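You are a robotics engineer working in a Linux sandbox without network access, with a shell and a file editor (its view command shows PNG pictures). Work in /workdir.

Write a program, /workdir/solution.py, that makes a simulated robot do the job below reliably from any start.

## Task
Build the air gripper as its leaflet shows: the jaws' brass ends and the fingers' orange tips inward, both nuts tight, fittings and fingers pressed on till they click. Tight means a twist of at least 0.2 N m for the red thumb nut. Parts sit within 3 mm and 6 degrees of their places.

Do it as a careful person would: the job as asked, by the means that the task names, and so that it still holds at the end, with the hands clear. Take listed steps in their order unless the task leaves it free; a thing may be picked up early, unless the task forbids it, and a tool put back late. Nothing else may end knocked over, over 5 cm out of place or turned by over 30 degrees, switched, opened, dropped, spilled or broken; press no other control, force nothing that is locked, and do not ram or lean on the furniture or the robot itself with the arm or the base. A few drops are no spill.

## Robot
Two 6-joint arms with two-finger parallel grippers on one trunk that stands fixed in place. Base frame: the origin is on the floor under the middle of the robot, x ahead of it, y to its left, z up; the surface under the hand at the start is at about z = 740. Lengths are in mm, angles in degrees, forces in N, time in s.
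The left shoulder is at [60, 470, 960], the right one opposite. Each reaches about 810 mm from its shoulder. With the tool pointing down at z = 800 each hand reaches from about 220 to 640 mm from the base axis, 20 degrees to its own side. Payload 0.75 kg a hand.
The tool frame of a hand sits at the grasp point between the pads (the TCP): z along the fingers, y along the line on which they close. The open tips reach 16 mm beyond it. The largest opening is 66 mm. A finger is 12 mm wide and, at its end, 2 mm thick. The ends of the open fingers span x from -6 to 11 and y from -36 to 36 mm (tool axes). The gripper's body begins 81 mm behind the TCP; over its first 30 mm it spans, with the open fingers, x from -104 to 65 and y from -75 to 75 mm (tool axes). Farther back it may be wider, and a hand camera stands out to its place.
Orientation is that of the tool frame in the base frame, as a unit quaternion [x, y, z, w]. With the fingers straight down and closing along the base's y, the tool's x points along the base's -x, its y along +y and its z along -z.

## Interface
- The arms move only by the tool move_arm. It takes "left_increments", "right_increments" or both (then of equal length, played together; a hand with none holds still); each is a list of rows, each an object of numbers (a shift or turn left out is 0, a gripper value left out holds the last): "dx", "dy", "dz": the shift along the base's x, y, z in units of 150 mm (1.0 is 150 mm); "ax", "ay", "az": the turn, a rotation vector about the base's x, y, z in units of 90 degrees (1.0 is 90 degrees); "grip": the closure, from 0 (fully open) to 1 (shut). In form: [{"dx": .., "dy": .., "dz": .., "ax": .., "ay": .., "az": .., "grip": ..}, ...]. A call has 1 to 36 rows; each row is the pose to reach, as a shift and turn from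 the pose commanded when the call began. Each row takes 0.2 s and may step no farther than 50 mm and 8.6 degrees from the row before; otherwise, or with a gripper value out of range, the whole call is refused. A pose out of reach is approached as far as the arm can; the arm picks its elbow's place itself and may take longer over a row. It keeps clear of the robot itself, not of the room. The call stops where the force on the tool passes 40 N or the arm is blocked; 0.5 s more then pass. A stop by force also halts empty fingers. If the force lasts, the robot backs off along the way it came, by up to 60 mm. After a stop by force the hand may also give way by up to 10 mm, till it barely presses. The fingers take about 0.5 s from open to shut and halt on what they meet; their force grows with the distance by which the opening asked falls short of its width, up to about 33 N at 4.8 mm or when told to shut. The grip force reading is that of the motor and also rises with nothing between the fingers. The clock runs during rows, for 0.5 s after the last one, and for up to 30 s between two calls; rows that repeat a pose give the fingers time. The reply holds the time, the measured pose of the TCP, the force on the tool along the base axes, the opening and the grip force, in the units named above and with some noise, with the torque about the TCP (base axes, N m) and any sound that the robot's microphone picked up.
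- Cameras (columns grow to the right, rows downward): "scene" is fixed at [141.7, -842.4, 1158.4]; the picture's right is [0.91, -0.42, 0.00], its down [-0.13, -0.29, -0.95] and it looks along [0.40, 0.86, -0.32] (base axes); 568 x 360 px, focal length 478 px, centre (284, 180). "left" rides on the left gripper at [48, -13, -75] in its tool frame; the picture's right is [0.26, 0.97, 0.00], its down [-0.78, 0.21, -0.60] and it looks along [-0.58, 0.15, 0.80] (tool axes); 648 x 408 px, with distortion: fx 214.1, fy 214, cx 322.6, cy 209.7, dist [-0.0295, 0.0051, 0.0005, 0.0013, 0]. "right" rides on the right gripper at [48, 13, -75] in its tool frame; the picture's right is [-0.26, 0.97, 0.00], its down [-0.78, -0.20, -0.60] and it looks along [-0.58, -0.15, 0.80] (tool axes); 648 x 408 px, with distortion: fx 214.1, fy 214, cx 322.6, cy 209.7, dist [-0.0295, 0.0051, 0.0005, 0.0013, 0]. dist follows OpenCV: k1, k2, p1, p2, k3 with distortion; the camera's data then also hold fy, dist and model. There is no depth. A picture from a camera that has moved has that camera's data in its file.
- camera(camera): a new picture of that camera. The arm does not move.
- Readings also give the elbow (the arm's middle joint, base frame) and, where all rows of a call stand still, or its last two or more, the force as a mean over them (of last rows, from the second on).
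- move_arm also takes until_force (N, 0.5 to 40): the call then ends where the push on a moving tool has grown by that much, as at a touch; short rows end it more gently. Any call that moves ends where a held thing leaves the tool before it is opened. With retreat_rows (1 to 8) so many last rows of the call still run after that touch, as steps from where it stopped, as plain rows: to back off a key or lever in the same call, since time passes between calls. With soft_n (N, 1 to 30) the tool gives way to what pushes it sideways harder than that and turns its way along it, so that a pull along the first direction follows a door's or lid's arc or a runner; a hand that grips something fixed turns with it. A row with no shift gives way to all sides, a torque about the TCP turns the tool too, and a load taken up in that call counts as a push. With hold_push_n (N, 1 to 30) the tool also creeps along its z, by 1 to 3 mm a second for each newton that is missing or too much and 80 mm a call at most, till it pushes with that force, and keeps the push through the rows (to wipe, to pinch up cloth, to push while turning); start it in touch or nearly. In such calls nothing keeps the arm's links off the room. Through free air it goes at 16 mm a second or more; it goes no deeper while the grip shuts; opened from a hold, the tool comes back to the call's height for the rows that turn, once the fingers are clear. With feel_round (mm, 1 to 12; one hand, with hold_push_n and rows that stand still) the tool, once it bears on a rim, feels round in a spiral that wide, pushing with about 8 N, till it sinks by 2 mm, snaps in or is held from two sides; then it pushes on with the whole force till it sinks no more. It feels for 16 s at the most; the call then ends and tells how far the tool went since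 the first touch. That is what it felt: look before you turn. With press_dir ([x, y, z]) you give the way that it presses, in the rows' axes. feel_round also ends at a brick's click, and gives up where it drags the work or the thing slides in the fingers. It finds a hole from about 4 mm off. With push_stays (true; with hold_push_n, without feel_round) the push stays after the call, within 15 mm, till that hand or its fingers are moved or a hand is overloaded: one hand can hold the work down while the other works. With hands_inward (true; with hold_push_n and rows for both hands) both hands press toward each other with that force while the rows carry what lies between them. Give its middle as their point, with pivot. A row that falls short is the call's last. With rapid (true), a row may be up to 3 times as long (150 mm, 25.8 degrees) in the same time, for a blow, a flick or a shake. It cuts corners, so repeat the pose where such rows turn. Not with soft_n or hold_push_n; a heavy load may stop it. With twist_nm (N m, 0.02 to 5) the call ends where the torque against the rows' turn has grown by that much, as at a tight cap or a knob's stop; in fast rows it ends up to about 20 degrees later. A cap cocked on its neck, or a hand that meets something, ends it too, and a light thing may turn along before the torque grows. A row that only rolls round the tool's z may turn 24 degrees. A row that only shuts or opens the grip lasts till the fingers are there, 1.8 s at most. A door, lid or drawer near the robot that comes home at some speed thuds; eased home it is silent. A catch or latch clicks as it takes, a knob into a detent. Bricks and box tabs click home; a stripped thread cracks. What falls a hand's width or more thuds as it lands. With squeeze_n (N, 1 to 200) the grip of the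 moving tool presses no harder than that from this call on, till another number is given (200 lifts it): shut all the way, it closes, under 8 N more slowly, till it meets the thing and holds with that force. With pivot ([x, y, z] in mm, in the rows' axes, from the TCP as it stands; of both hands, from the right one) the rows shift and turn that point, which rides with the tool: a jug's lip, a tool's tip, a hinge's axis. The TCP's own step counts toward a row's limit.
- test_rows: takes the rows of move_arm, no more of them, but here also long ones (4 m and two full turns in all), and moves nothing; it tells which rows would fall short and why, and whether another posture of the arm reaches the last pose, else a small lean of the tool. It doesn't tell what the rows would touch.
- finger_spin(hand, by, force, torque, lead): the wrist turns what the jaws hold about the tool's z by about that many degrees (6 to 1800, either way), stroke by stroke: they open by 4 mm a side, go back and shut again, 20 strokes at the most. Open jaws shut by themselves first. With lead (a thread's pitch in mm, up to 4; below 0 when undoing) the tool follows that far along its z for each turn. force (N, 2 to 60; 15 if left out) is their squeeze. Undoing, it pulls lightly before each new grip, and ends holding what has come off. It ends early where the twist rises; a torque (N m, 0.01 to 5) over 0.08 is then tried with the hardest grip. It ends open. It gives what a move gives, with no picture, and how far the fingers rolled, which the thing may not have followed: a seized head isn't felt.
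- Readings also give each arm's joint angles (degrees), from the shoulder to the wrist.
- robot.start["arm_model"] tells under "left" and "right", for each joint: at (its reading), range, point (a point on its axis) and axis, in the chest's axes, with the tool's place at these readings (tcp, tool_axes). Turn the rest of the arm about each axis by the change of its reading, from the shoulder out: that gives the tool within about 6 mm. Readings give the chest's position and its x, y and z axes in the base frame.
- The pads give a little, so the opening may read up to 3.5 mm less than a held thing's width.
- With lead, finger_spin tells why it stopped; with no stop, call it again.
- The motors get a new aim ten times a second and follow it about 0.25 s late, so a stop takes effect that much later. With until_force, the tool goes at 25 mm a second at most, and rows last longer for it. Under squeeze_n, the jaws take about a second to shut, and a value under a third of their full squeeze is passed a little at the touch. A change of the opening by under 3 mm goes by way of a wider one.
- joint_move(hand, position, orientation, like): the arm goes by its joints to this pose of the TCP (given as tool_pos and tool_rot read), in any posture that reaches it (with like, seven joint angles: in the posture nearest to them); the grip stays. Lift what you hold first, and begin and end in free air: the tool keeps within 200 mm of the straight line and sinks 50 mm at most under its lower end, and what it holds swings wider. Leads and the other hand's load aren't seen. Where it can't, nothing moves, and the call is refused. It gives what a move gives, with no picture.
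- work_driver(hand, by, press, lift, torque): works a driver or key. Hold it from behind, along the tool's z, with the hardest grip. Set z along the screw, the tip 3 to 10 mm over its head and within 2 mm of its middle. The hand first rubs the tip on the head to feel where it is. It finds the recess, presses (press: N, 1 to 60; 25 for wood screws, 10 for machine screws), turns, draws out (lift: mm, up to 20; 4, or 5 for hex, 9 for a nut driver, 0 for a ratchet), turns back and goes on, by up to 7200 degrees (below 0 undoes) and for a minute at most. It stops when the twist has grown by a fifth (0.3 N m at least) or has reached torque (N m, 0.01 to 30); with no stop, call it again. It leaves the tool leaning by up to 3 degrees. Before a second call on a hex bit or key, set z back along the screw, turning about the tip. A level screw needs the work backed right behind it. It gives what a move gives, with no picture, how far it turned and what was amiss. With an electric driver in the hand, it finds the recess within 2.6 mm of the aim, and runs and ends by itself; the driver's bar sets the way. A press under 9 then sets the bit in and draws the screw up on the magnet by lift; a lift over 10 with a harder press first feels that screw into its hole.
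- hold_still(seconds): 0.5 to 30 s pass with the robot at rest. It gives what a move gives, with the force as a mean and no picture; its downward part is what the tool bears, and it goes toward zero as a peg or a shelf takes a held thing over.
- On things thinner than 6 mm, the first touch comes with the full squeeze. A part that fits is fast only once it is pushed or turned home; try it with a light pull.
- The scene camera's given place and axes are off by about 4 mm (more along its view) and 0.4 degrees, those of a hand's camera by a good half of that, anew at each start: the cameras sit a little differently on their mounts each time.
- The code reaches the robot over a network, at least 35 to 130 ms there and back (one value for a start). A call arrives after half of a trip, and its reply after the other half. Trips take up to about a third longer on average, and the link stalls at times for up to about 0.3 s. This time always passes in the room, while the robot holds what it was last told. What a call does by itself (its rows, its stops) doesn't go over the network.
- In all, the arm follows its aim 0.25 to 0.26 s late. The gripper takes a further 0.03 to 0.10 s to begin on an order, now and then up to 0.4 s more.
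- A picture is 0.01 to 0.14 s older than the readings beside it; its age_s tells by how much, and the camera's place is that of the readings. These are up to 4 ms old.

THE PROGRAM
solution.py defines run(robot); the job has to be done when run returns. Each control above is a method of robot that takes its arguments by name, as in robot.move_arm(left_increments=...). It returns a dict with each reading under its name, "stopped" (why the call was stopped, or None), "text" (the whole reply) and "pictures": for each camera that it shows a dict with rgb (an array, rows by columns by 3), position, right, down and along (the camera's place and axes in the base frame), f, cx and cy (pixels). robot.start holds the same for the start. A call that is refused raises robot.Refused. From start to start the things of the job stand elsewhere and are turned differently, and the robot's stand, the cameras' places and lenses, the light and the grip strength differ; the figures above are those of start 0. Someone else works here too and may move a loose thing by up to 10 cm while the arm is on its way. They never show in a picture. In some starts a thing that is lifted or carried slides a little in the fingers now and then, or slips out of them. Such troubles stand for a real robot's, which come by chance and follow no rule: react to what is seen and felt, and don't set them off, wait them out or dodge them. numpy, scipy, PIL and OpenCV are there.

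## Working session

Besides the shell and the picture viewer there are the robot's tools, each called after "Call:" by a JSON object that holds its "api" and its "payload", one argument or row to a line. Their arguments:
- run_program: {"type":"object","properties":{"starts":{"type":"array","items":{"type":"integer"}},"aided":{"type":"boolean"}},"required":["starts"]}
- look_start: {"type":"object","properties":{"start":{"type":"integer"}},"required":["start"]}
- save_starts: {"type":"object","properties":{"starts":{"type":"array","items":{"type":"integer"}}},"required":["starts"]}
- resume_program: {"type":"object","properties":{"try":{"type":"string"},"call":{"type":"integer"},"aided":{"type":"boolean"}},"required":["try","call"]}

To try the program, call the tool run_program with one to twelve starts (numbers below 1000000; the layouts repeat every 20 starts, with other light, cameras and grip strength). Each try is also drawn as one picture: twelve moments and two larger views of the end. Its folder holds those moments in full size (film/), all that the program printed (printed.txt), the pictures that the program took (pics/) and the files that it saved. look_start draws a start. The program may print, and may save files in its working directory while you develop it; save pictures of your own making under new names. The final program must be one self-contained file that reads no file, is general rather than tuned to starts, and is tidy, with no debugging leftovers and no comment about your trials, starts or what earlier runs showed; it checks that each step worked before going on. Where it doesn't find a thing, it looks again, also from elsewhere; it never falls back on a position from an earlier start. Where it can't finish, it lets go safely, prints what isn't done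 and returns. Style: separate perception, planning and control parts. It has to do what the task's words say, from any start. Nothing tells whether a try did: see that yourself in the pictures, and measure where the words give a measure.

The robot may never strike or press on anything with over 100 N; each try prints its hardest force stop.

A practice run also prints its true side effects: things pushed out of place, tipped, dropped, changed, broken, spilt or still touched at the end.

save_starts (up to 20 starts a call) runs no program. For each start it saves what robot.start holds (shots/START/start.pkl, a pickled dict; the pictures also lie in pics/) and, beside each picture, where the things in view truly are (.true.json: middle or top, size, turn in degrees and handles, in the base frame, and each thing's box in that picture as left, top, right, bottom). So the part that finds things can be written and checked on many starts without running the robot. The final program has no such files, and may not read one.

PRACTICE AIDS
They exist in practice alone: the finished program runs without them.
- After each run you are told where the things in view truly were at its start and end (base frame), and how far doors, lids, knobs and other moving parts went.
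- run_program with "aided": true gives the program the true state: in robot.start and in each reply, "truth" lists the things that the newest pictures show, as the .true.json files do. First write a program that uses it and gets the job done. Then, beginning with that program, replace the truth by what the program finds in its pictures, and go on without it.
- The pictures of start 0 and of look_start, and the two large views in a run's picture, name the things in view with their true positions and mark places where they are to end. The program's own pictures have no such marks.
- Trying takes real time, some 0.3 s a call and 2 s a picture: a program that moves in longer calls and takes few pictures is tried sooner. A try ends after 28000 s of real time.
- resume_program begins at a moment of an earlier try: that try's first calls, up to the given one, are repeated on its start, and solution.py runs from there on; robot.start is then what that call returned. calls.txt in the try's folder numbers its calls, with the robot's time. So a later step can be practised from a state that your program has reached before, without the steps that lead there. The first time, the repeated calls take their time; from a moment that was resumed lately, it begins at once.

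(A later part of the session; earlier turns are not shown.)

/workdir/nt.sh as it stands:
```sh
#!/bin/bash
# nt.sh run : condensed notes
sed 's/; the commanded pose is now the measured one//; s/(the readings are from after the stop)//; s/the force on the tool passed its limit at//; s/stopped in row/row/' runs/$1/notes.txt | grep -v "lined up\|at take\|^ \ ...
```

```bash
cd /workdir; cat src/i_job.py
```

```text
# ======================================================================================
# Control: the job
# ======================================================================================

PARKS = {"left": tool_pose((270, 300, 980)), "right": tool_pose((320, -330, 960))}
LOOKOUTS = {
    "left": [((400, 110, 925), 0), ((330, 130, 925), 0), ((480, 130, 925), 30)],
    "right": [((420, -130, 925), 0), ((400, -300, 925), 0), ((560, -300, 925), 0), ((540, -230, 925), 60),
              ((560, -340, 900), -50), ((600, -260, 900), 20), ((330, -220, 925), -40)],
}
TRAVEL_FLOOR = TABLE_Z + 40
MOST_CARRIES, MOST_STROKES = 8, 45
TIGHT_TWIST = 0.3


class Unfinished(Exception):
    """The job can't go on."""


class Job:
    def __init__(self, robot):
        self.robot, self.world = robot, World(robot.start)
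        self.planner = Planner(self.world)
        self.arms = {side: Arm(robot, hand) for side, hand in self.world.hands.items()}
        self.seats = seats_in_order(self.world.one("body"))
        self.parked = set()

    # Looking and getting about

    def look(self, arm):
        reply = self.robot.camera(camera=arm.side)
        view = self.world.take_in(reply["pictures"][arm.side], arm.side)
        _looked(self, view, reply)  # dev
        return view

    def sight(self, arm, thing):
        """Takes a picture and tells whether the thing is about where it should be."""
        view = self.look(arm)
        return thing in view.seen or self.world.observe(view, thing, 4.0)

    def hulls(self, arm, opening=None):
        load = self.world.held_by(arm.hand)
        hulls = hand_hulls(round(opening or arm.hand.width))
        return hulls + [Hull(apply(load.place.value, load.kind.corners))] if load else hulls

    def park(self, arm):
        if arm.side not in self.parked:
            arm.travel(self.planner.room(floor=TRAVEL_FLOOR), PARKS[arm.side], self.hulls(arm))
            self.parked.add(arm.side)

    def go(self, arm, goal, opening=None):
        for other in self.arms.values():
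            if other is not arm:
                self.park(other)
        self.parked.discard(arm.side)
        goal = within_reach(arm.hand.linkage, goal)
        arm.travel(self.planner.room(floor=TRAVEL_FLOOR), goal, self.hulls(arm, opening), opening)

    def look_from(self, side, spot, yaw):
        self.go(self.arms[side], tool_pose(spot, yaw), OPEN_WIDTH)
        return self.look(self.arms[side])

    def survey(self):
        world = self.world
        for spot, yaw in LOOKOUTS["left"]:
            view = self.look_from("left", spot, yaw)
            world.find(view, "board")
            if world.one("board").known:
                world.fill_nests(view)
                break
        for number, (spot, yaw) in enumerate(LOOKOUTS["right"]):
            view = self.look_from("right", spot, yaw)
            world.find(view, "body")
            world.find_leaflet(view)
            for name in ("guide", "cover", *(("finger", "jaw") if number > 0 else ())):
                world.find(view, name)
            if all(thing.known for thing in world.things):
                break
        _report(self)  # dev
        if not world.one("body").known:
            raise Unfinished("the body wasn't found")

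    def seek(self, thing):
        """Looks for a thing: where it was last, round that place, then all over the table."""
        last = thing.pose[:2, 3] if thing.pose[2, 3] > 0 else np.array([500.0, -200])
        near = [(("left" if y > 0 else "right"), (x - 20, y, 885), yaw)
                for (x, y), yaw in zip(last + [(0, 0), (-80, 0), (70, -60), (50, 70)], (0, 0, -30, 50))]
        far = [(side, spot, yaw) for side in LOOKOUTS for spot, yaw in LOOKOUTS[side]]
        for lookout in near + sorted(far, key=lambda lookout: np.linalg.norm(lookout[1][:2] - last)):
            self.world.find(self.look_from(*lookout), thing.kind.name)
            if thing.known:
                note("FOUND", thing.kind.name, thing.pose[:3, 3], yaw_of(thing.pose), tilt_of(thing.pose), thing.support)  # dev
                return

    # Taking and putting

    def line_up(self, arm, goal, tolerance):
        """Sinks to a pose in free air, and corrects what it is off sideways."""
        for _ in range(3):
            arm.approach(goal, 3.0 if arm.tool[2, 3] - goal[2, 3] < 25 else 6.0)
            off = gap(goal, arm.tool)
            note("lined up", off)  # dev
            if np.linalg.norm(off[:2]) < tolerance:
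                return
            goal = raised(goal, -min(1.0, off[2] + 1.0)) if off[2] > -1 else goal

    def check_grip(self, plan):
        if not -4.5 < self.world.hands[plan.side].width - plan.hold.width < 2.5:
            raise Setback(f"the fingers don't hold the {plan.thing.kind.name}")

    def pick(self, plan):
        arm, thing = self.arms[plan.side], plan.thing
        over = plan.clearing
        planned = plan.take
        self.go(arm, raised(planned, over + 10), min(plan.hold.width + GRASP_PLAY, OPEN_WIDTH))
        if not self.sight(arm, thing):
            self.world.lose(thing)
            raise Setback(f"the {thing.kind.name} isn't where it was")
        if np.abs(gap(plan.take, planned)).max() > 10:
            raise Setback(f"the {thing.kind.name} has moved")
        self.line_up(arm, raised(plan.take, over), 3.5)
        arm.approach(plan.take)
        note("at take, off", gap(plan.take, arm.tool))  # dev
        arm.set_opening(0)
        note("closed", arm.hand.width, arm.reply[arm.side + "_grasp_force"], gap(plan.take, arm.tool))  # dev
        self.check_grip(plan)
        self.world.take_up(thing, arm.hand, plan.spin, plan.hold.point, plan.grasp)
        arm.lift(22)

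    def sight_load(self, plan):
        """Sees how the thing sits in the fingers, and whether the plan still holds."""
        self.check_grip(plan)
        seen = self.sight(self.arms[plan.side], plan.thing)
        note("in hand", seen, gap(plan.thing.place.value, inverse(plan.grasp)))  # dev

    def let_go(self, plan, place, shift):
        arm = self.arms[plan.side]
        arm.set_opening(plan.hold.width + RELEASE_PLAY)
        self.world.put_down(plan.thing, place, shift)
        arm.settle()
        arm.lift(plan.clearing + 4)

    def set_down(self, plan):
        arm, thing = self.arms[plan.side], plan.thing
        self.go(arm, raised(plan.put, 14))
        self.sight_load(plan)
        plan.goal = upright(*thing.pose[:2, 3], TABLE_Z, yaw_of(thing.pose))
        arm.glide(raised(plan.put, -2), 3.0)
        note("down, off", gap(plan.put, arm.tool), arm.force)  # dev
        self.let_go(plan, upright(*thing.pose[:2, 3], TABLE_Z, yaw_of(thing.pose)), 1.5)
        thing.staged = True

    # Fitting the parts

    def height(self, plan):
        """How far the held part still is above where the hand is to bring it."""
        return self.arms[plan.side].tool[2, 3] - plan.put[2, 3]

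    def sink(self, plan, height, stir):
        """Lowers the part to a height. If it catches, it is stirred under that light push."""
        arm = self.arms[plan.side]
        goal = raised(plan.put, height)
        arm.glide(goal, 3.0)
        note("sunk to", round(height, 1), gap(goal, arm.tool), arm.force)  # dev
        if self.height(plan) < max(height + 3.2, 3.0):
            return
        angles = np.radians(np.arange(0, 541, 36))
        arm.follow([nudged(goal, np.r_[radius * np.cos(angle), radius * np.sin(angle), 0, 0, 0, 0])
                    for angle, radius in zip(angles, stir * np.sin(angles / 3) ** 2)])
        note("STIRRED", gap(goal, arm.tool), arm.force)  # dev
        if self.height(plan) > max(height + 3.2, 3.0):
            raise Setback(f"the {plan.seat.name} catches on its way in")

    def press_home(self, plan):
        """Pushes harder and harder until the part clicks."""
        arm = self.arms[plan.side]
        for beyond in (9, 15, 22, 30):
            if arm.clicked:
                return
            arm.glide(raised(plan.put, -beyond), 3.0)
            note("pushed, off", gap(plan.put, arm.tool), arm.force)  # dev
            if arm.clicked:
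                arm.glide(raised(plan.put, -5), 8.0)
        if not arm.clicked:
            raise Setback(f"the {plan.seat.name} doesn't click")

    def insert(self, plan, attempt):
        arm, seat = self.arms[plan.side], plan.seat
        mouth = seat.depth - seat.short
        if attempt == 0 or np.abs(gap(raised(plan.put, mouth), arm.tool)[:2]).max() > 15:
            self.go(arm, raised(plan.put, mouth + 16))
            self.sight_load(plan)
        self.line_up(arm, raised(plan.put, mouth + 8), 5.0)
        self.sight_load(plan)
        if not self.planner.suits(plan):
            raise Setback(f"the {seat.name} sits badly in the fingers")
        self.line_up(arm, raised(plan.put, mouth + 4), 1.5)
        arm.clicked = False
        for height in np.linspace(mouth - 5, -3, int((mouth - 2) / 7) + 1 + (mouth > 4)):
            self.sink(plan, height, 3.0 + attempt)
        self.check_grip(plan)
        if seat.clicks:
            self.press_home(plan)
        if seat.name == "nut":
            self.screw(plan)
        self.let_go(plan, seat.pose @ plan.goal, 0.5)
        seen = self.sight(arm, plan.thing)
        note("SEATED", seat.name, seen)  # dev
        plan.thing.seat, seat.part = seat, plan.thing

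    def screw(self, plan):
        """Turns the nut that stands on its stud, stroke by stroke, till it stalls twice at the thread's end."""
        arm, seat = self.arms[plan.side], plan.seat
        axis, start = seat.pose[:3, 3], arm.hand.true_for(arm.aim)
        height, stalls = THREAD_LENGTH, 0
        for _ in range(MOST_STROKES):
            stroke = self.planner.arc(start, axis, -1)
            stalled = not arm.follow(stroke, 0, twist_nm=TIGHT_TWIST)
            turned = ARC_STEP * len(stroke) - (angle_about(UP, stroke[-1][:3, 1], arm.tool[:3, 1]) + 20) % 360 + 20
            height = max(height - THREAD_PITCH * turned / 360, 0.0)
            note("turned", round(turned), "STALLED" * stalled, "height", round(height, 1), "twist", arm.twist, arm.force, arm.hand.width, gap(stroke[-1], arm.tool))  # dev
            stalls = stalls + 1 if stalled else 0
            if stalls > 1 and height < 1:
                _probe(self, plan, axis)  # dev
                return
            start = self.planner.winding_grasp(seat, height)
            stroke = [start] + self.planner.arc(start, axis, -1)
            here = np.argmax([tool[:3, 1] @ arm.tool[:3, 1] for tool in stroke])
            arm.follow(stroke[here::-1], plan.hold.width + 12)
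            arm.settle()
            note("back", gap(start, arm.tool))  # dev
            if np.abs(gap(start, arm.tool)[:3]).max() > 3.5:
                arm.approach(start, 3.0)
        raise Unfinished("a nut doesn't get tight")

    # The whole job

    def deliver(self, plan):
        """Brings the held thing to its seat; if that fails again and again, to the mat, to be taken anew."""
        arm = self.arms[plan.side]
        for attempt in range(6):
            try:
                return self.insert(plan, attempt) if plan.seat else self.set_down(plan)
            except Setback as setback:
                note("SETBACK in deliver", setback)  # dev
                if not plan.thing.holder:
                    raise
                self.check_grip(plan)
                arm.settle()
                arm.lift(max(plan.seat.depth - plan.seat.short + 10 - self.height(plan), 10) if plan.seat else 15)
                if attempt >= 2 or not self.planner.suits(plan):
                    self.planner.divert(plan)
        raise Unfinished(f"the {plan.thing.kind.name} can't be put down")

    def regroup(self, plan):
        """Gets an empty hand clear after a setback."""
        arm = self.arms[plan.side]
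        if plan.thing.holder:
            self.world.lose(plan.thing)
        arm.set_opening(max(arm.opening, plan.hold.width + RELEASE_PLAY))
        arm.settle()
        arm.lift(30)

    def choose(self, seat):
        spare = [thing for thing in self.world.all(seat.name) if not thing.seat]
        for looked_again in (False, True):
            plans = [self.planner.next_move(thing, seat) for thing in spare if thing.known]
            if any(plans):
                return min(filter(None, plans), key=lambda plan: (not plan.seat, plan.cost))
            for thing in spare:
                if not thing.known and not looked_again:
                    self.seek(thing)
        raise Unfinished(f"no {seat.name} was found within reach")

    def fill(self, seat):
        for _ in range(MOST_CARRIES):
            plan = self.choose(seat)
            note("PLAN", seat.name, plan.side, "lean", plan.lean, "yaw", round(yaw_of(plan.take)), "seat" if plan.seat else plan.goal[:2, 3], round(plan.cost))  # dev
            try:
                self.pick(plan)
                self.deliver(plan)
            except Setback as setback:
                note("SETBACK", setback)  # dev
                self.regroup(plan)
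            if seat.part:
                return
        raise Unfinished(f"the {seat.name} doesn't go to its place")


def run(robot):
    robot = _tap(robot)  # dev
    job = Job(robot)
    return _dev_run(job)  # dev
```

```bash
cd /workdir; ./nt.sh 014_start0 | grep -v "look\|in hand" | cut -c1-700; echo ------; ./nt.sh 014_start4 | grep -v "look\|in hand" | cut -c1-700
```

```text
[8 21s] PLAN nut right lean 16 yaw -128 seat 17
[13 34s] closed 24.9 33.4 [-0.9 -0.7 -1.2 -0.4  0.4 -0.2]
[20 44s] sunk to -3.4 [-0.6  0.2 -5.5 -0.4  0.3  0.1] [ 3.3  2.4 13.4]
[21 46s] turned 2100 (63, 840.0) 24.9 [-14.5 -13.6   6.5] [-0.8 -0.7 -5.5  0.8  1.1 -0.4]
[23 52s] turned 2004 (-28, 840.0) 24.2 [-10.9 -11.   -2.2] [ 0.4 -1.6  1.5  2.7 -0.6 -0.2]
[25 58s] turned 1892 (-146, 839.0) 24.6 [-11.4 -12.1   0.6] [-0.3 -1.5  0.2  3.  -1.  -0.2]
[27 65s] turned 1780 (96, 839.0) 24.5 [ -9.4 -10.4  -1. ] [-1.3 -1.1  0.2  3.  -0.6 -0.4]
[29 72s] turned 1668 (-23, 838.0) 24.4 [-10.3 -12.7  -0.7] [-1.3 -1.1 -0.4  3.  -0.3  0.1]
[31 78s] turned 1556 (-137, 838.0) 24.9 [ -9.9 -10.1   0.6] [-1.1 -1.1  0.3  2.9 -0.9 -0.3]
[33 84s] turned 1444 (115, 837.0) 24.2 [-11.2 -12.9  -0.8] [ 0.5 -1.8  1.1  2.8 -0.6 -0.5]
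[35 91s] turned 1332 (0, 837.0) 24.2 [ -9.1 -11.8  -0.3] [-1.1 -1.1 -0.3  2.7 -0.6 -0.1]
[37 97s] turned 1220 (-120, 837.0) 24.4 [-10.1 -11.8   0.1] [-0.7 -1.3 -0.2  2.8 -0.6  0.3]
[39 103s] turned 1108 (122, 836.0) 24.5 [-10.6 -11.8   0. ] [-0.9 -1.2 -0.1  2.8 -0.7  0.1]
[41 110s] turned 996 (3, 836.0) 24.6 [ -8.7 -11.    0.3] [-1.3 -1.3 -0.2  3.  -0.6 -0. ]
[43 116s] turned 884 (-112, 835.0) 25.2 [-10.4 -12.2   1. ] [-0.7 -1.2  0.   2.8 -0.5 -0.3]
[45 122s] turned 772 (127, 835.0) 24.9 [-10.4 -11.9  -0.3] [-1.2 -1.1 -0.1  2.6 -0.7  0.1]
[47 129s] turned 660 (16, 835.0) 25.2 [ -8.5 -10.9  -0.7] [-0.8 -1.4 -0.1  2.7 -0.8 -0.1]
[49 135s] turned 548 (-94, 834.0) 24.5 [-11.1 -11.8   0.4] [-0.3 -1.5  0.7  2.8 -0.8 -0.3]
[51 142s] turned 436 (149, 834.0) 24.7 [-10.8 -11.8   0.4] [-1.2 -1.5  0.1  2.8 -0.9 -0.2]
[53 148s] turned 324 (35, 833.0) 24.8 [ -9.8 -11.7   0.1] [-0.8 -1.2  0.2  2.6 -0.8  0. ]
[55 154s] turned 212 (-88, 833.0) 24.6 [-11.3 -12.   -0.2] [-0.8 -1.4 -0.3  2.8 -0.7  0.2]
[57 161s] turned 100 (155, 833.0) 24.9 [ -9.9 -12.3   0.7] [-1.  -1.3  0.1  2.6 -0.7 -0.2]
[59 167s] turned 4 (103, 832.0) 23.6 [-16.2 -16.7   3.3] [ 4.  -0.8 -0.8  3.4 -1.  -1.4]
[62 172s] regrip off [-1.7 -0.4 -3.3  0.2  0.1 -0.2]
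[83 189s]    !! move_arm row 1 (right hand):  40 N 
[83 189s] first 3:103:0.18 7:103:0.04 10:103:0.07 12:103:0.20 15:103:0.32 17:103:0.40 20:103:0.38 23:103:0.37 27:103:0.16 30:103:0.17 33:103:0.20 36:103:0.34 38:103:0.42 41:103:0.40 44:103:0.27 49:103:0.04 52:103:0.07 54:103:0.21 57:103:0.17 STOP w 0.0 off [18.  -4.7  6.9]
[86 192s] regrip off [-1.4  1.8 -0.6 -0.   0.1 -0.1]
[87 193s] GRIP 21 -2 24.6 33.0
[95 200s] undo -1:103:-0.17 -3:103:-0.21 -5:103:-0.18 -7:103:-0.14 -10:103:-0.01 -12:103:-0.13 -15:103:-0.13 -20:103:-0.37 w 24.3 off [-1.6  1.6 -0.6]
[112 213s]    !! move_arm row 1 (right hand):  40 N 
[112 213s] tighten -17:103:0.21 -14:103:0.38 -11:103:0.37 -8:103:0.38 -4:103:0.25 -0:103:0.13 2:103:0.21 5:103:0.25 7:103:0.35 10:103:0.46 13:103:0.41 18:103:0.01 21:103:0.04 24:103:0.10 26:103:0.21 29:103:0.17 STOP w 0.1 off [16.1 -6.   4.3]
[115 217s] regrip off [-0.4  1.2 -0.2  0.1  0.  -0.1]
[116 218s] GRIP 17 -2 25.2 33.1
[124 224s] undo -1:103:-0.24 -3:103:-0.24 -5:103:-0.18 -7:103:-0.09 -9:103:-0.05 -12:103:-0.10 -15:103:-0.20 -20:103:-0.33 w 24.1 off [-1.5  1.6 -0.7]
[141 238s] tighten -17:103:0.26 -14:103:0.33 -11:103:0.40 -8:103:0.37 -5:103:0.32 -1:103:0.09 3:103:0.15 5:103:0.25 7:103:0.35 10:103:0.36 13:103:0.41 18:103:-0.03 21:103:0.05 24:103:0.09 26:103:0.18 29:103:0.16 33:103:-0.18 w 0.2 off [15.7 -3.7  6.8]
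[144 243s] regrip off [-3.7  5.3  0.1  0.2 -0.1  0. ]
[145 244s] GRIP 10 -2 24.4 33.0
[153 250s] undo -1:103:-0.22 -2:103:-0.30 -4:105:-0.33 -6:107:-0.34 -8:109:-0.35 -11:112:-0.30 -14:115:-0.25 -20:121:-0.21 w 24.4 off [-1.2  2.3 -0.3]
[170 263s] tighten -16:117:0.23 -13:113:0.25 -10:111:0.30 -7:108:0.19 -4:105:0.27 -1:103:0.28 2:103:0.17 5:103:0.35 8:103:0.33 10:103:0.39 13:103:0.52 15:103:0.61 17:103:0.70 23:103:0.23 26:103:0.31 28:103:0.30 31:103:0.45 w 21.1 off [ 6.6 -1.1  0.6]
[173 267s] regrip off [-0.5  0.2 -0.6 -0.1  0.3 -0. ]
[174 268s] GRIP 17 1 24.6 33.2
[182 274s] undo -1:103:-0.20 -3:103:-0.25 -5:103:-0.20 -7:103:-0.09 -9:103:-0.12 -13:103:-0.12 -15:103:-0.16 -20:105:-0.37 w 24.4 off [-0.7  1.2 -0.5]
[199 287s] tighten -17:105:0.32 -14:103:0.38 -11:103:0.40 -8:103:0.35 -5:103:0.31 -2:103:0.19 2:103:0.15 5:103:0.10 8:103:0.06 11:103:0.14 13:103:0.24 16:103:0.38 19:103:0.40 22:103:0.36 26:103:0.33 29:103:0.25 32:103:0.25 w 24.9 off [ 0.5 -0.5  0.3]
[201 290s] END real 527 cpu 34
------
[12 38s] PLAN nut right lean 0 yaw -127 seat 0
[17 48s] closed 24.2 27.2 [ 0.6  0.9 -1.  -0.1 -0.   0.3]
[25 59s] sunk to -3.4 [ 0.5  0.4 -4.9  0.  -0.2  0.1] [-6.8 -5.   7.3]
[26 64s] turned 1980 (-54, 839.0) 24.2 [0.1 0.  9.6] [-1.5 -1.  -3.9  2.2 -1.8 -0.3]
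[31 80s] turned 1676 (7, 838.0) 21.9 [20.3 11.5 -1.4] [ 0.4  1.  10.5 -0.8 -2.2  0.1]
[35 92s] turned 1372 (68, 837.0) 24.7 [10.3  7.   0. ] [-0.   0.9  3.  -0.8 -1.7 -0.7]
[39 106s] turned 1068 (128, 836.0) 24.2 [16.8 11.1  0.1] [-1.  -0.4  1.1 -0.9 -1.3 -0.4]
[43 119s] turned 764 (-172, 835.0) 24.4 [16.2 11.3  0.2] [-0.6  0.2  0.7 -1.5 -1.5 -0.2]
[47 133s] turned 460 (-113, 834.0) 24.5 [12.3  7.8 -0.2] [ 0.1  1.1 -0.4 -0.7 -1.4 -0.6]
[51 147s] turned 156 (-53, 833.0) 24.6 [19.7 12.3 -0.3] [-1.3 -0.7  2.  -1.1 -1.9  0.1]
[54 158s] turned 4 (159, 833.0) 24.5 [-7.5 -3.8  0.7] [-2.  -1.  -0.5  2.  -1.8 -0.7]
[57 162s] regrip off [-1.   2.4 -0.6  0.2  0.3 -0.1]
[90 189s] first 4:154:0.09 7:151:0.11 10:148:0.05 13:145:0.03 16:142:-0.01 19:139:0.03 22:136:0.00 25:134:0.04 28:131:0.05 31:131:0.07 34:131:0.05 37:129:0.05 39:127:0.09 42:125:0.16 45:122:0.14 48:120:0.22 51:117:0.26 54:115:0.28 56:112:0.33 59:110:0.31 62:107:0.34 65:105:0.40 68:105:0.38 71:105:0.31 74:105:0.36 77:106:0.31 80:105:0.38 84:105:0.21 87:105:0.23 89:105:0.31 93:106:0.17 94:105:0.42 w 23.8 off [ 5.  -3.4 -0.6]
[93 194s] regrip off [-2.3  2.2  1.3  0.2 -0.   0.1]
[94 195s] GRIP 21 -2 24.1 26.9
[102 201s] undo -0:106:-0.24 -2:106:-0.29 -3:108:-0.36 -6:110:-0.36 -7:111:-0.33 -11:115:-0.23 -14:117:-0.28 -21:124:-0.11 w 24.5 off [-0.2 -0.   1.2]
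[119 214s] tighten -17:123:0.19 -13:120:0.18 -10:118:0.26 -8:116:0.29 -5:114:0.30 -2:112:0.34 1:110:0.33 4:108:0.32 7:105:0.38 10:105:0.35 13:105:0.33 16:105:0.23 19:105:0.32 23:105:0.25 25:105:0.29 28:105:0.34 31:105:0.36 w 23.9 off [ 5.4 -0.1  0.9]
[122 218s] regrip off [-1.6  1.9 -2.7 -0.2  0.2 -0.1]
[123 218s] GRIP 17 -2 24.2 27.0
[131 225s] undo -0:106:-0.27 -2:107:-0.34 -4:108:-0.34 -6:111:-0.33 -8:112:-0.30 -11:115:-0.29 -15:119:-0.22 -21:125:-0.14 w 24.2 off [-0.2 -0.  -2.4]
[148 238s] tighten -17:124:0.15 -14:121:0.22 -11:118:0.20 -8:116:0.27 -5:113:0.30 -2:111:0.30 1:108:0.30 3:105:0.39 6:105:0.46 9:105:0.49 12:105:0.46 15:105:0.45 19:105:0.36 21:105:0.43 25:105:0.31 29:106:0.10 32:105:0.15 w 24.3 off [ 2.5 -0.2 -2.1]
[151 243s] regrip off [-1.   1.4 -0.6 -0.2 -0.3  0.1]
[152 244s] GRIP 10 -2 23.1 26.9
[160 250s] undo -0:106:-0.34 -2:107:-0.37 -4:110:-0.32 -6:112:-0.31 -8:113:-0.29 -12:117:-0.24 -15:120:-0.22 -21:126:-0.14 w 23.1 off [ 0.   0.4 -0.3]
[177 263s] tighten -18:123:0.14 -14:119:0.21 -11:116:0.25 -8:114:0.31 -5:111:0.26 -3:108:0.34 0:106:0.33 2:105:0.54 4:105:0.72 7:105:0.68 11:105:0.69 14:105:0.64 17:105:0.55 20:105:0.52 23:105:0.46 27:105:0.49 30:105:0.42 w 22.7 off [-0.6  0.1 -0.2]
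[180 267s] regrip off [-0.1  0.9 -2.6 -0.2  0.2 -0.3]
[181 268s] GRIP 17 1 24.4 27.3
[189 274s] undo -0:106:-0.25 -2:106:-0.35 -4:107:-0.32 -6:109:-0.34 -8:111:-0.32 -11:114:-0.27 -14:117:-0.26 -21:124:-0.15 w 24.4 off [ 0.4 -0.8 -2.2]
[206 288s] tighten -17:123:0.15 -14:121:0.17 -11:119:0.23 -8:117:0.24 -5:115:0.25 -2:113:0.32 1:110:0.31 4:108:0.33 6:105:0.33 10:105:0.28 13:105:0.22 17:105:0.22 20:105:0.18 23:105:0.13 26:106:0.16 29:106:0.06 31:105:0.19 w 24.3 off [-0.5  1.2 -1.7]
[208 290s] END real 554 cpu 43
```

```bash
cd /workdir; cat src/g_planning.py
```

```text
# ======================================================================================
# Planning: room, reach and ways
# ======================================================================================

DOWN = np.diag([-1.0, 1.0, -1.0])
PINCH = np.array([PAD_X, 0.0, 13.0])
LEAST_SLACK, EASY_SLACK = 10.0, 38.0
HAND_BOXES = {
    "rail": ((-27, 27), (-76, 76), (-112, -80)),
    "camera": ((25, 65), (-27, 27), (-93, -67)),
    "bracket": ((-112, -27), (-28, 28), (-137, -90)),
    "wrist": ((-38, 38), (-38, 38), (-200, -112)),
}


def tool_pose(pinch, yaw=0.0, lean=0.0):
    """The tool with its pads at a point, turned about the vertical, then leaning about the line they close on."""
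    rotation = turn((0, 0, yaw)) @ turn((0, -lean, 0)) @ DOWN
    return pose(pinch - rotation @ PINCH, rotation)


class Hull:
    """A convex piece of the hand or its load, in the tool's frame, that is to keep a margin."""

    def __init__(self, points, margin=0.0):
        self.points, self.margin = np.asarray(points, float), margin
        self.planes = np.unique(ConvexHull(self.points).equations.round(4), axis=0)


@functools.cache
def hand_hulls(width):
    hulls = [Hull(list(itertools.product(*box)), 5.0) for box in HAND_BOXES.values()]
    for shape, margin in ((FINGER_BLADE, 0.0), (FINGER_KNUCKLE, 2.0)):
        hulls += [Hull(points, margin) for points in both_fingers(shape, width)]
    return hulls


@functools.cache
def wire_points(kind):
    """Points along all edges of a kind's solids."""
    points = []
    for _, corners in kind.shape.solids:
        lower, upper = np.split(corners[::max(1, len(corners) // 24)], 2)
        for starts, ends in ((lower, upper), (lower, np.roll(lower, 1, 0)), (upper, np.roll(upper, 1, 0))):
            for start, end in zip(starts, ends):
                points.append(np.linspace(start, end, int(np.linalg.norm(end - start) / 4) + 2))
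    return np.concatenate(points)


class Room:
    """The table and the things on it, as obstacles."""

    FAR = 40.0

    def __init__(self, placed, floor=TABLE_Z):
        """placed lists (kind, pose)."""
        self.floor = floor
        self.points = np.concatenate([apply(place, wire_points(kind)) for kind, place in placed] + [np.zeros((0, 3))])
        shape = Shape()
        for kind, place in placed:
            shape.include(kind.shape, place, edges=False)
        self.planes = [planes for planes, _ in shape.solids]
        self.low = np.array([corners.min(0) for _, corners in shape.solids]).reshape(-1, 3) - self.FAR
        self.high = np.array([corners.max(0) for _, corners in shape.solids]).reshape(-1, 3) + self.FAR

    def clearance(self, tool, hulls):
        """About the smallest distance between the hulls and the obstacles."""
        corners = apply(tool, np.concatenate([hull.points for hull in hulls]))
        margins = np.concatenate([np.full(len(hull.points), hull.margin) for hull in hulls])
        least = min(self.FAR, (corners[:, 2] - self.floor - margins).min())
        near = ((corners[:, None] > self.low) & (corners[:, None] < self.high)).all(2)
        for index in np.flatnonzero(near.any(0)):
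            planes, chosen = self.planes[index], near[:, index]
            least = min(least, ((corners[chosen] @ planes[:, :3].T - planes[:, 3]).max(1) - margins[chosen]).min())
        within = ((self.points > corners.min(0) - self.FAR) & (self.points < corners.max(0) + self.FAR)).all(1)
        points = apply(inverse(tool), self.points[within])
        for hull in hulls if len(points) else ():
            least = min(least, (points @ hull.planes[:, :3].T + hull.planes[:, 3]).max(1).min() - hull.margin)
        return least


def strain(linkage, tool):
    """What a pose of the tool asks of an arm; infinite where it can't be taken."""
    slack = linkage.slack(tool)
    if slack < LEAST_SLACK:
        return np.inf
    twist, pitch, roll = np.abs(linkage.wrist_angles(tool))
    if twist > 80 or not 14 < pitch < 115 or roll > 163:
        return np.inf
    return 0.04 * max(EASY_SLACK - slack, 0) ** 2 + 0.1 * twist + 0.05 * roll + 0.3 * max(roll - 110, 0) + 0.5 * max(30 - pitch, 0)


def within_reach(linkage, tool, slack=LEAST_SLACK):
    """The pose, drawn toward the shoulder on its level as far as it must be."""
    line = linkage.wrist(tool) - linkage.shoulder
    span = linkage.upper_arm + linkage.forearm - slack
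    excess = np.linalg.norm(line[:2]) - np.sqrt(max(span ** 2 - line[2] ** 2, 0))
    return pose(tool[:3, 3] - max(excess, 0) * unit(line * (1, 1, 0)), tool[:3, :3])


def blend(linkage, start, end, share):
    """A pose between two others, on a way that keeps the wrist's roll within its range."""
    along = unit((1 - share) * start[:3, 2] + share * end[:3, 2])
    position = (1 - share) * start[:3, 3] + share * end[:3, 3]
    swing = np.cross(start[:3, 2], along)
    tool = pose(position, turn(unit(swing) * np.degrees(np.arcsin(np.linalg.norm(swing)))) @ start[:3, :3])
    roll = (1 - share) * linkage.wrist_angles(start)[2] + share * linkage.wrist_angles(end)[2]
    return pose(position, turn(along * (roll - linkage.wrist_angles(tool)[2])) @ tool[:3, :3])


def leg(linkage, start, end, first=12.0, last=12.0, fastest=42.0):
    """Poses from one to another whose steps, in mm, grow from the first and shrink to the last."""
    step = gap(end, start)
    roll = abs(linkage.wrist_angles(end)[2] - linkage.wrist_angles(start)[2])
    swing = np.degrees(np.arccos(np.clip(start[:3, 2] @ end[:3, 2], -1, 1)))
    length = max(np.linalg.norm(step[:3]), 5.5 * max(np.linalg.norm(step[3:]), np.hypot(roll, swing)), 1e-3)
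    marks = [0.0]
    while marks[-1] < length:
        marks.append(marks[-1] + min(fastest, first + 0.7 * marks[-1], last + 0.4 * (length - marks[-1])))
    if np.linalg.norm(step[3:]) < 10 and roll < 90:
        return [nudged(start, step * mark / marks[-1]) for mark in marks[1:]]
    return [blend(linkage, start, end, mark / marks[-1]) for mark in marks[1:-1]] + [end]


def way(linkage, room, hulls, start, goal):
    """Poses that lead clear of the room from the start to the goal and come down on it from above.

    They keep away from the stretched arm, which is slow to follow.
    """
    near_goal = within_reach(linkage, raised(goal, 12))
    best = (-np.inf, None)
    for height in (0, 810, 845, 880, 915, 950, 1000):
        over_start = within_reach(linkage, raised(start, max(height - start[2, 3], 0)), 28.0)
        over_goal = within_reach(linkage, raised(goal, max(height - goal[2, 3], 28)), 28.0)
        rise = leg(linkage, start, over_start, 14, 25) if height > start[2, 3] else []
        across = leg(linkage, over_start if rise else start, over_goal, 25, 20)
        across = [within_reach(linkage, tool, 22.0) for tool in across]
        fall = leg(linkage, over_goal, near_goal, 16, 7) + leg(linkage, near_goal, goal, 6, 4)
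        margin = min(room.clearance(raised(tool, -8), hulls) for tool in across)
        best = max(best, (margin, rise + across + fall), key=lambda option: option[0])
        if margin > 14:
            break
    return best[1]


# ======================================================================================
# Planning: grasps and seats
# ======================================================================================

class Hold:
    """A way to pinch a thing: the point on it, the turn of the hand about its z and its width there."""

    def __init__(self, point, yaw, width, for_seat=True):
        self.point, self.yaw, self.width, self.for_seat = np.array(point, float), yaw, width, for_seat


HOLDS = {
    "fitting": [Hold((0, 0, 20), 0, 14)],
    "sensor": [Hold((0, 0, 31), 0, 13)],
    "piston": [Hold((0, 0, 19), 0, 12)],
    "guide": [Hold((0, 0, 8), 90, 48)],
    "jaw": [Hold((0, 0, 21), yaw, 12) for yaw in (0, 90, 180, 270)],
    "cover": [Hold((0, 0, 3), 90, 48)],
    "nut": [Hold((-2, 0, 19), 0, 25)],
    "finger": [*(Hold((0, 0, 36), yaw, 18.5) for yaw in (90, 270)),
               *(Hold((0, 5.6, 42), yaw, 30, for_seat=False) for yaw in (0, 180))],
}
GRASP_PLAY, RELEASE_PLAY = 16.0, 8.0
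EASY_COST = 40.0
STAGES = {"left": (330, -50), "right": (400, -240)}
ARC_STEP, ARC_SLACK = 8, 26.0
THREAD_LENGTH, THREAD_PITCH = 7.4, 1.25


class Seat:
    """Where a part belongs: on which thing and where on it.

    Its guidance begins at depth above that place. The hand brings it down to the height short, from
    where it falls or is screwed home.
    """

    def __init__(self, name, base, place, depth, short=0.0, clicks=False):
        self.name, self.base, self.place = name, base, place
        self.depth, self.short, self.clicks = depth, short, clicks
        self.part = None

    @property
    def pose(self):
        base = self.base.part if isinstance(self.base, Seat) else self.base
        return base.pose @ self.place


def seats_in_order(body):
    """The leaflet's steps."""
    fittings = [Seat("fitting", body, pose((x, y, z - 11)), 11, clicks=True) for x, y, z in PORTS[::-1]]
    sensors = [Seat("sensor", body, pose((x, y, z - 20)), 20) for x, y, z in SENSOR_HOLES[::-1]]
    piston = Seat("piston", body, pose((0, 0, BLOCK_TOP - 20)), 20, short=7)
    guide = Seat("guide", body, pose((0, 0, BLOCK_TOP)), STUD_TOP - BLOCK_TOP)
    jaws = [Seat("jaw", guide, upright(0, side * 23.5, 4, 90 + 90 * side), 12) for side in (1, -1)]
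    cover = Seat("cover", body, pose((0, 0, BLOCK_TOP + GUIDE_HEIGHT)), 19)
    nuts = [Seat("nut", body, pose((0, side * STUD_Y, BLOCK_TOP + GUIDE_HEIGHT + COVER_HEIGHT)), 9, short=THREAD_LENGTH)
            for side in (-1, 1)]
    fingers = [Seat("finger", jaw, pose((0, 0, 18)), 13, clicks=True) for jaw in jaws]
    return [*fittings, *sensors, piston, guide, *jaws, cover, *nuts, *fingers]


class Plan:
    """One carrying of a thing: by which hand, held how, taken under which of its turns, and to what pose."""

    def __init__(self, side, thing, hold, lean, spin, goal, cost):
        self.side, self.thing, self.hold, self.lean = side, thing, hold, lean
        self.spin, self.goal, self.cost = spin, goal, cost
        self.grasp = tool_pose(hold.point, hold.yaw, lean)
        self.seat = None

    @property
    def end(self):
        """The thing's pose at its goal, as it is known now."""
        return raised(self.seat.pose, self.seat.short) @ self.goal if self.seat else self.goal

    @property
    def put(self):
        """The tool's pose that brings the thing there, as it sits in the hand now."""
        return self.end @ inverse(self.thing.place.value)

    @property
    def clearing(self):
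        """How far the hand has to rise for its tips to be clear above the thing."""
        return self.thing.kind.height - self.hold.point[2] + 8

    @property
    def take(self):
        """The tool's pose at the thing, as it is known now."""
        return self.thing.pose @ spun(self.spin) @ self.grasp


def spun(angle):
    return upright(0, 0, 0, angle)


class Planner:
    """Chooses grasps that serve both where a thing is and where it has to go."""

    def __init__(self, world):
        self.world = world

    def room(self, *but, floor=TABLE_Z):
        return Room([(thing.kind, thing.pose) for thing in self.world.known(*but) if not thing.holder], floor)

    def best_turn(self, side, room, places, grasp, opening, rise):
        """Among poses of a thing, the cost and index of the one that a hand serves best with that grasp."""
        linkage = self.world.hands[side].linkage
        tools = [place @ grasp for place in places]
        costs = [strain(linkage, tool) if linkage.slack(raised(tool, rise)) > LEAST_SLACK else np.inf for tool in tools]
        best = (np.inf, None)
        for index in np.argsort(costs):
            if costs[index] >= best[0]:
                break
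            clearance = min(room.clearance(raised(tools[index], height), hand_hulls(opening)) for height in (0, rise / 2))
            if clearance > 1.5:
                best = min(best, (costs[index] + 3 * max(5 - clearance, 0), index), key=lambda option: option[0])
        return best

    def carry(self, side, thing, goals, depth, holds, leans):
        """The best plan for one hand to take the thing to one of the goal poses, or None."""
        room, room_there = self.room(), self.room(thing)
        starts = [thing.pose @ spun(angle) for angle in thing.kind.turns]
        best = None
        for lean, hold in itertools.product(sorted(leans, key=abs), holds):
            if best and best.cost <= abs(lean):
                break
            grasp = tool_pose(hold.point, hold.yaw, lean)
            take, spin = self.best_turn(side, room, starts, grasp, min(hold.width + GRASP_PLAY, OPEN_WIDTH), 25)
            if spin is None:
                continue
            put, goal = self.best_turn(side, room_there, goals, grasp, hold.width + RELEASE_PLAY, depth + 15)
            if goal is not None and (not best or abs(lean) + take + put < best.cost):
                best = Plan(side, thing, hold, lean, thing.kind.turns[spin], goals[goal], abs(lean) + take + put)
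        return best

    def to_seat(self, thing, seat):
        goals = [raised(seat.pose, seat.short) @ spun(angle) for angle in thing.kind.turns]
        holds = [hold for hold in HOLDS[seat.name] if hold.for_seat]
        leans = range(0 if seat.name == "nut" else -28, 29, 4)
        plan = self.carry("right", thing, goals, seat.depth - seat.short, holds, leans)
        if plan:
            plan.seat, plan.goal = seat, inverse(raised(seat.pose, seat.short)) @ plan.goal
        return plan

    def mat_goals(self, side, thing, yaw):
        """Poses for the thing on a place of the mat that has room round it and suits the right hand."""
        points = self.room(thing).points
        spots = np.array(list(itertools.product(range(290, 461, 10), range(-380, 61, 10))), float)
        free = cKDTree(points[:, :2]).query(spots)[0] - thing.kind.radius
        costs = np.linalg.norm(spots - STAGES[side], axis=1) + 4 * np.maximum(45 - free, 0) + 1000 * (free < 15)
        x, y = spots[costs.argmin()]
        return [upright(x, y, TABLE_Z, yaw + angle) for angle in range(-180, 180, 15 if thing.kind.round else 30)]

    def to_mat(self, thing, seat):
        """A plan that stands the thing where the right hand can take it to its seat."""
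        plans = [self.carry(side, thing, self.mat_goals(side, thing, yaw_of(seat.pose)), 0, HOLDS[seat.name], range(-40, 61, 5))
                 for side in STAGES]
        return min(filter(None, plans), key=lambda plan: plan.cost, default=None)

    def next_move(self, thing, seat):
        """Straight to the seat where that is easy, else by way of the mat."""
        direct = self.to_seat(thing, seat)
        if direct and (direct.cost < EASY_COST or thing.staged):
            return direct
        return self.to_mat(thing, seat) or direct

    def suits(self, plan):
        """Whether the hand can still finish a plan, with the thing as it now sits in the fingers."""
        opening = plan.hold.width + RELEASE_PLAY
        return (np.isfinite(strain(self.world.hands[plan.side].linkage, plan.put))
                and self.room().clearance(plan.put, hand_hulls(opening)) > -1.5)

    def divert(self, plan):
        """Changes a plan so that the held thing goes to the mat. Tells whether there is a way."""
        goals = self.mat_goals(plan.side, plan.thing, 0.0)
        grasp = inverse(plan.thing.place.value)
        index = self.best_turn(plan.side, self.room(), goals, grasp, plan.hold.width + RELEASE_PLAY, 15)[1]
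        if index is not None:
            plan.seat, plan.goal = None, goals[index]
        return index is not None

    def arc(self, tool, axis, sense, most=300):
        """Poses by which the right hand swings about an upright axis as far as it easily can."""
        hand, tools = self.world.hands["right"], []
        for angle in np.arange(ARC_STEP, most + 1, ARC_STEP):
            swung = about(axis, (0, 0, sense * angle)) @ tool
            read = hand.read_for(swung)
            if strain(hand.linkage, read) > 30 or hand.linkage.slack(read) < ARC_SLACK:
                break
            tools.append(swung)
        return tools

    def winding_grasp(self, seat, height):
        """The hand at a nut of that height over its seat, wound back for the longest clockwise stroke."""
        axis = raised(seat.pose, height)[:3, 3]
        outward = heading(axis - self.world.hands["right"].linkage.shoulder)
        options = []
        for lean in range(0, 27, 2):
            middle = pose(axis) @ spun(outward) @ tool_pose(HOLDS["nut"][0].point - 2 * UP, 0, lean)
            tools = [middle] + self.arc(middle, axis, 1, 144)
            options.append((ARC_STEP * len(tools) - 1.5 * lean, tools[-1]))
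        return max(options, key=lambda option: option[0])[1]
```

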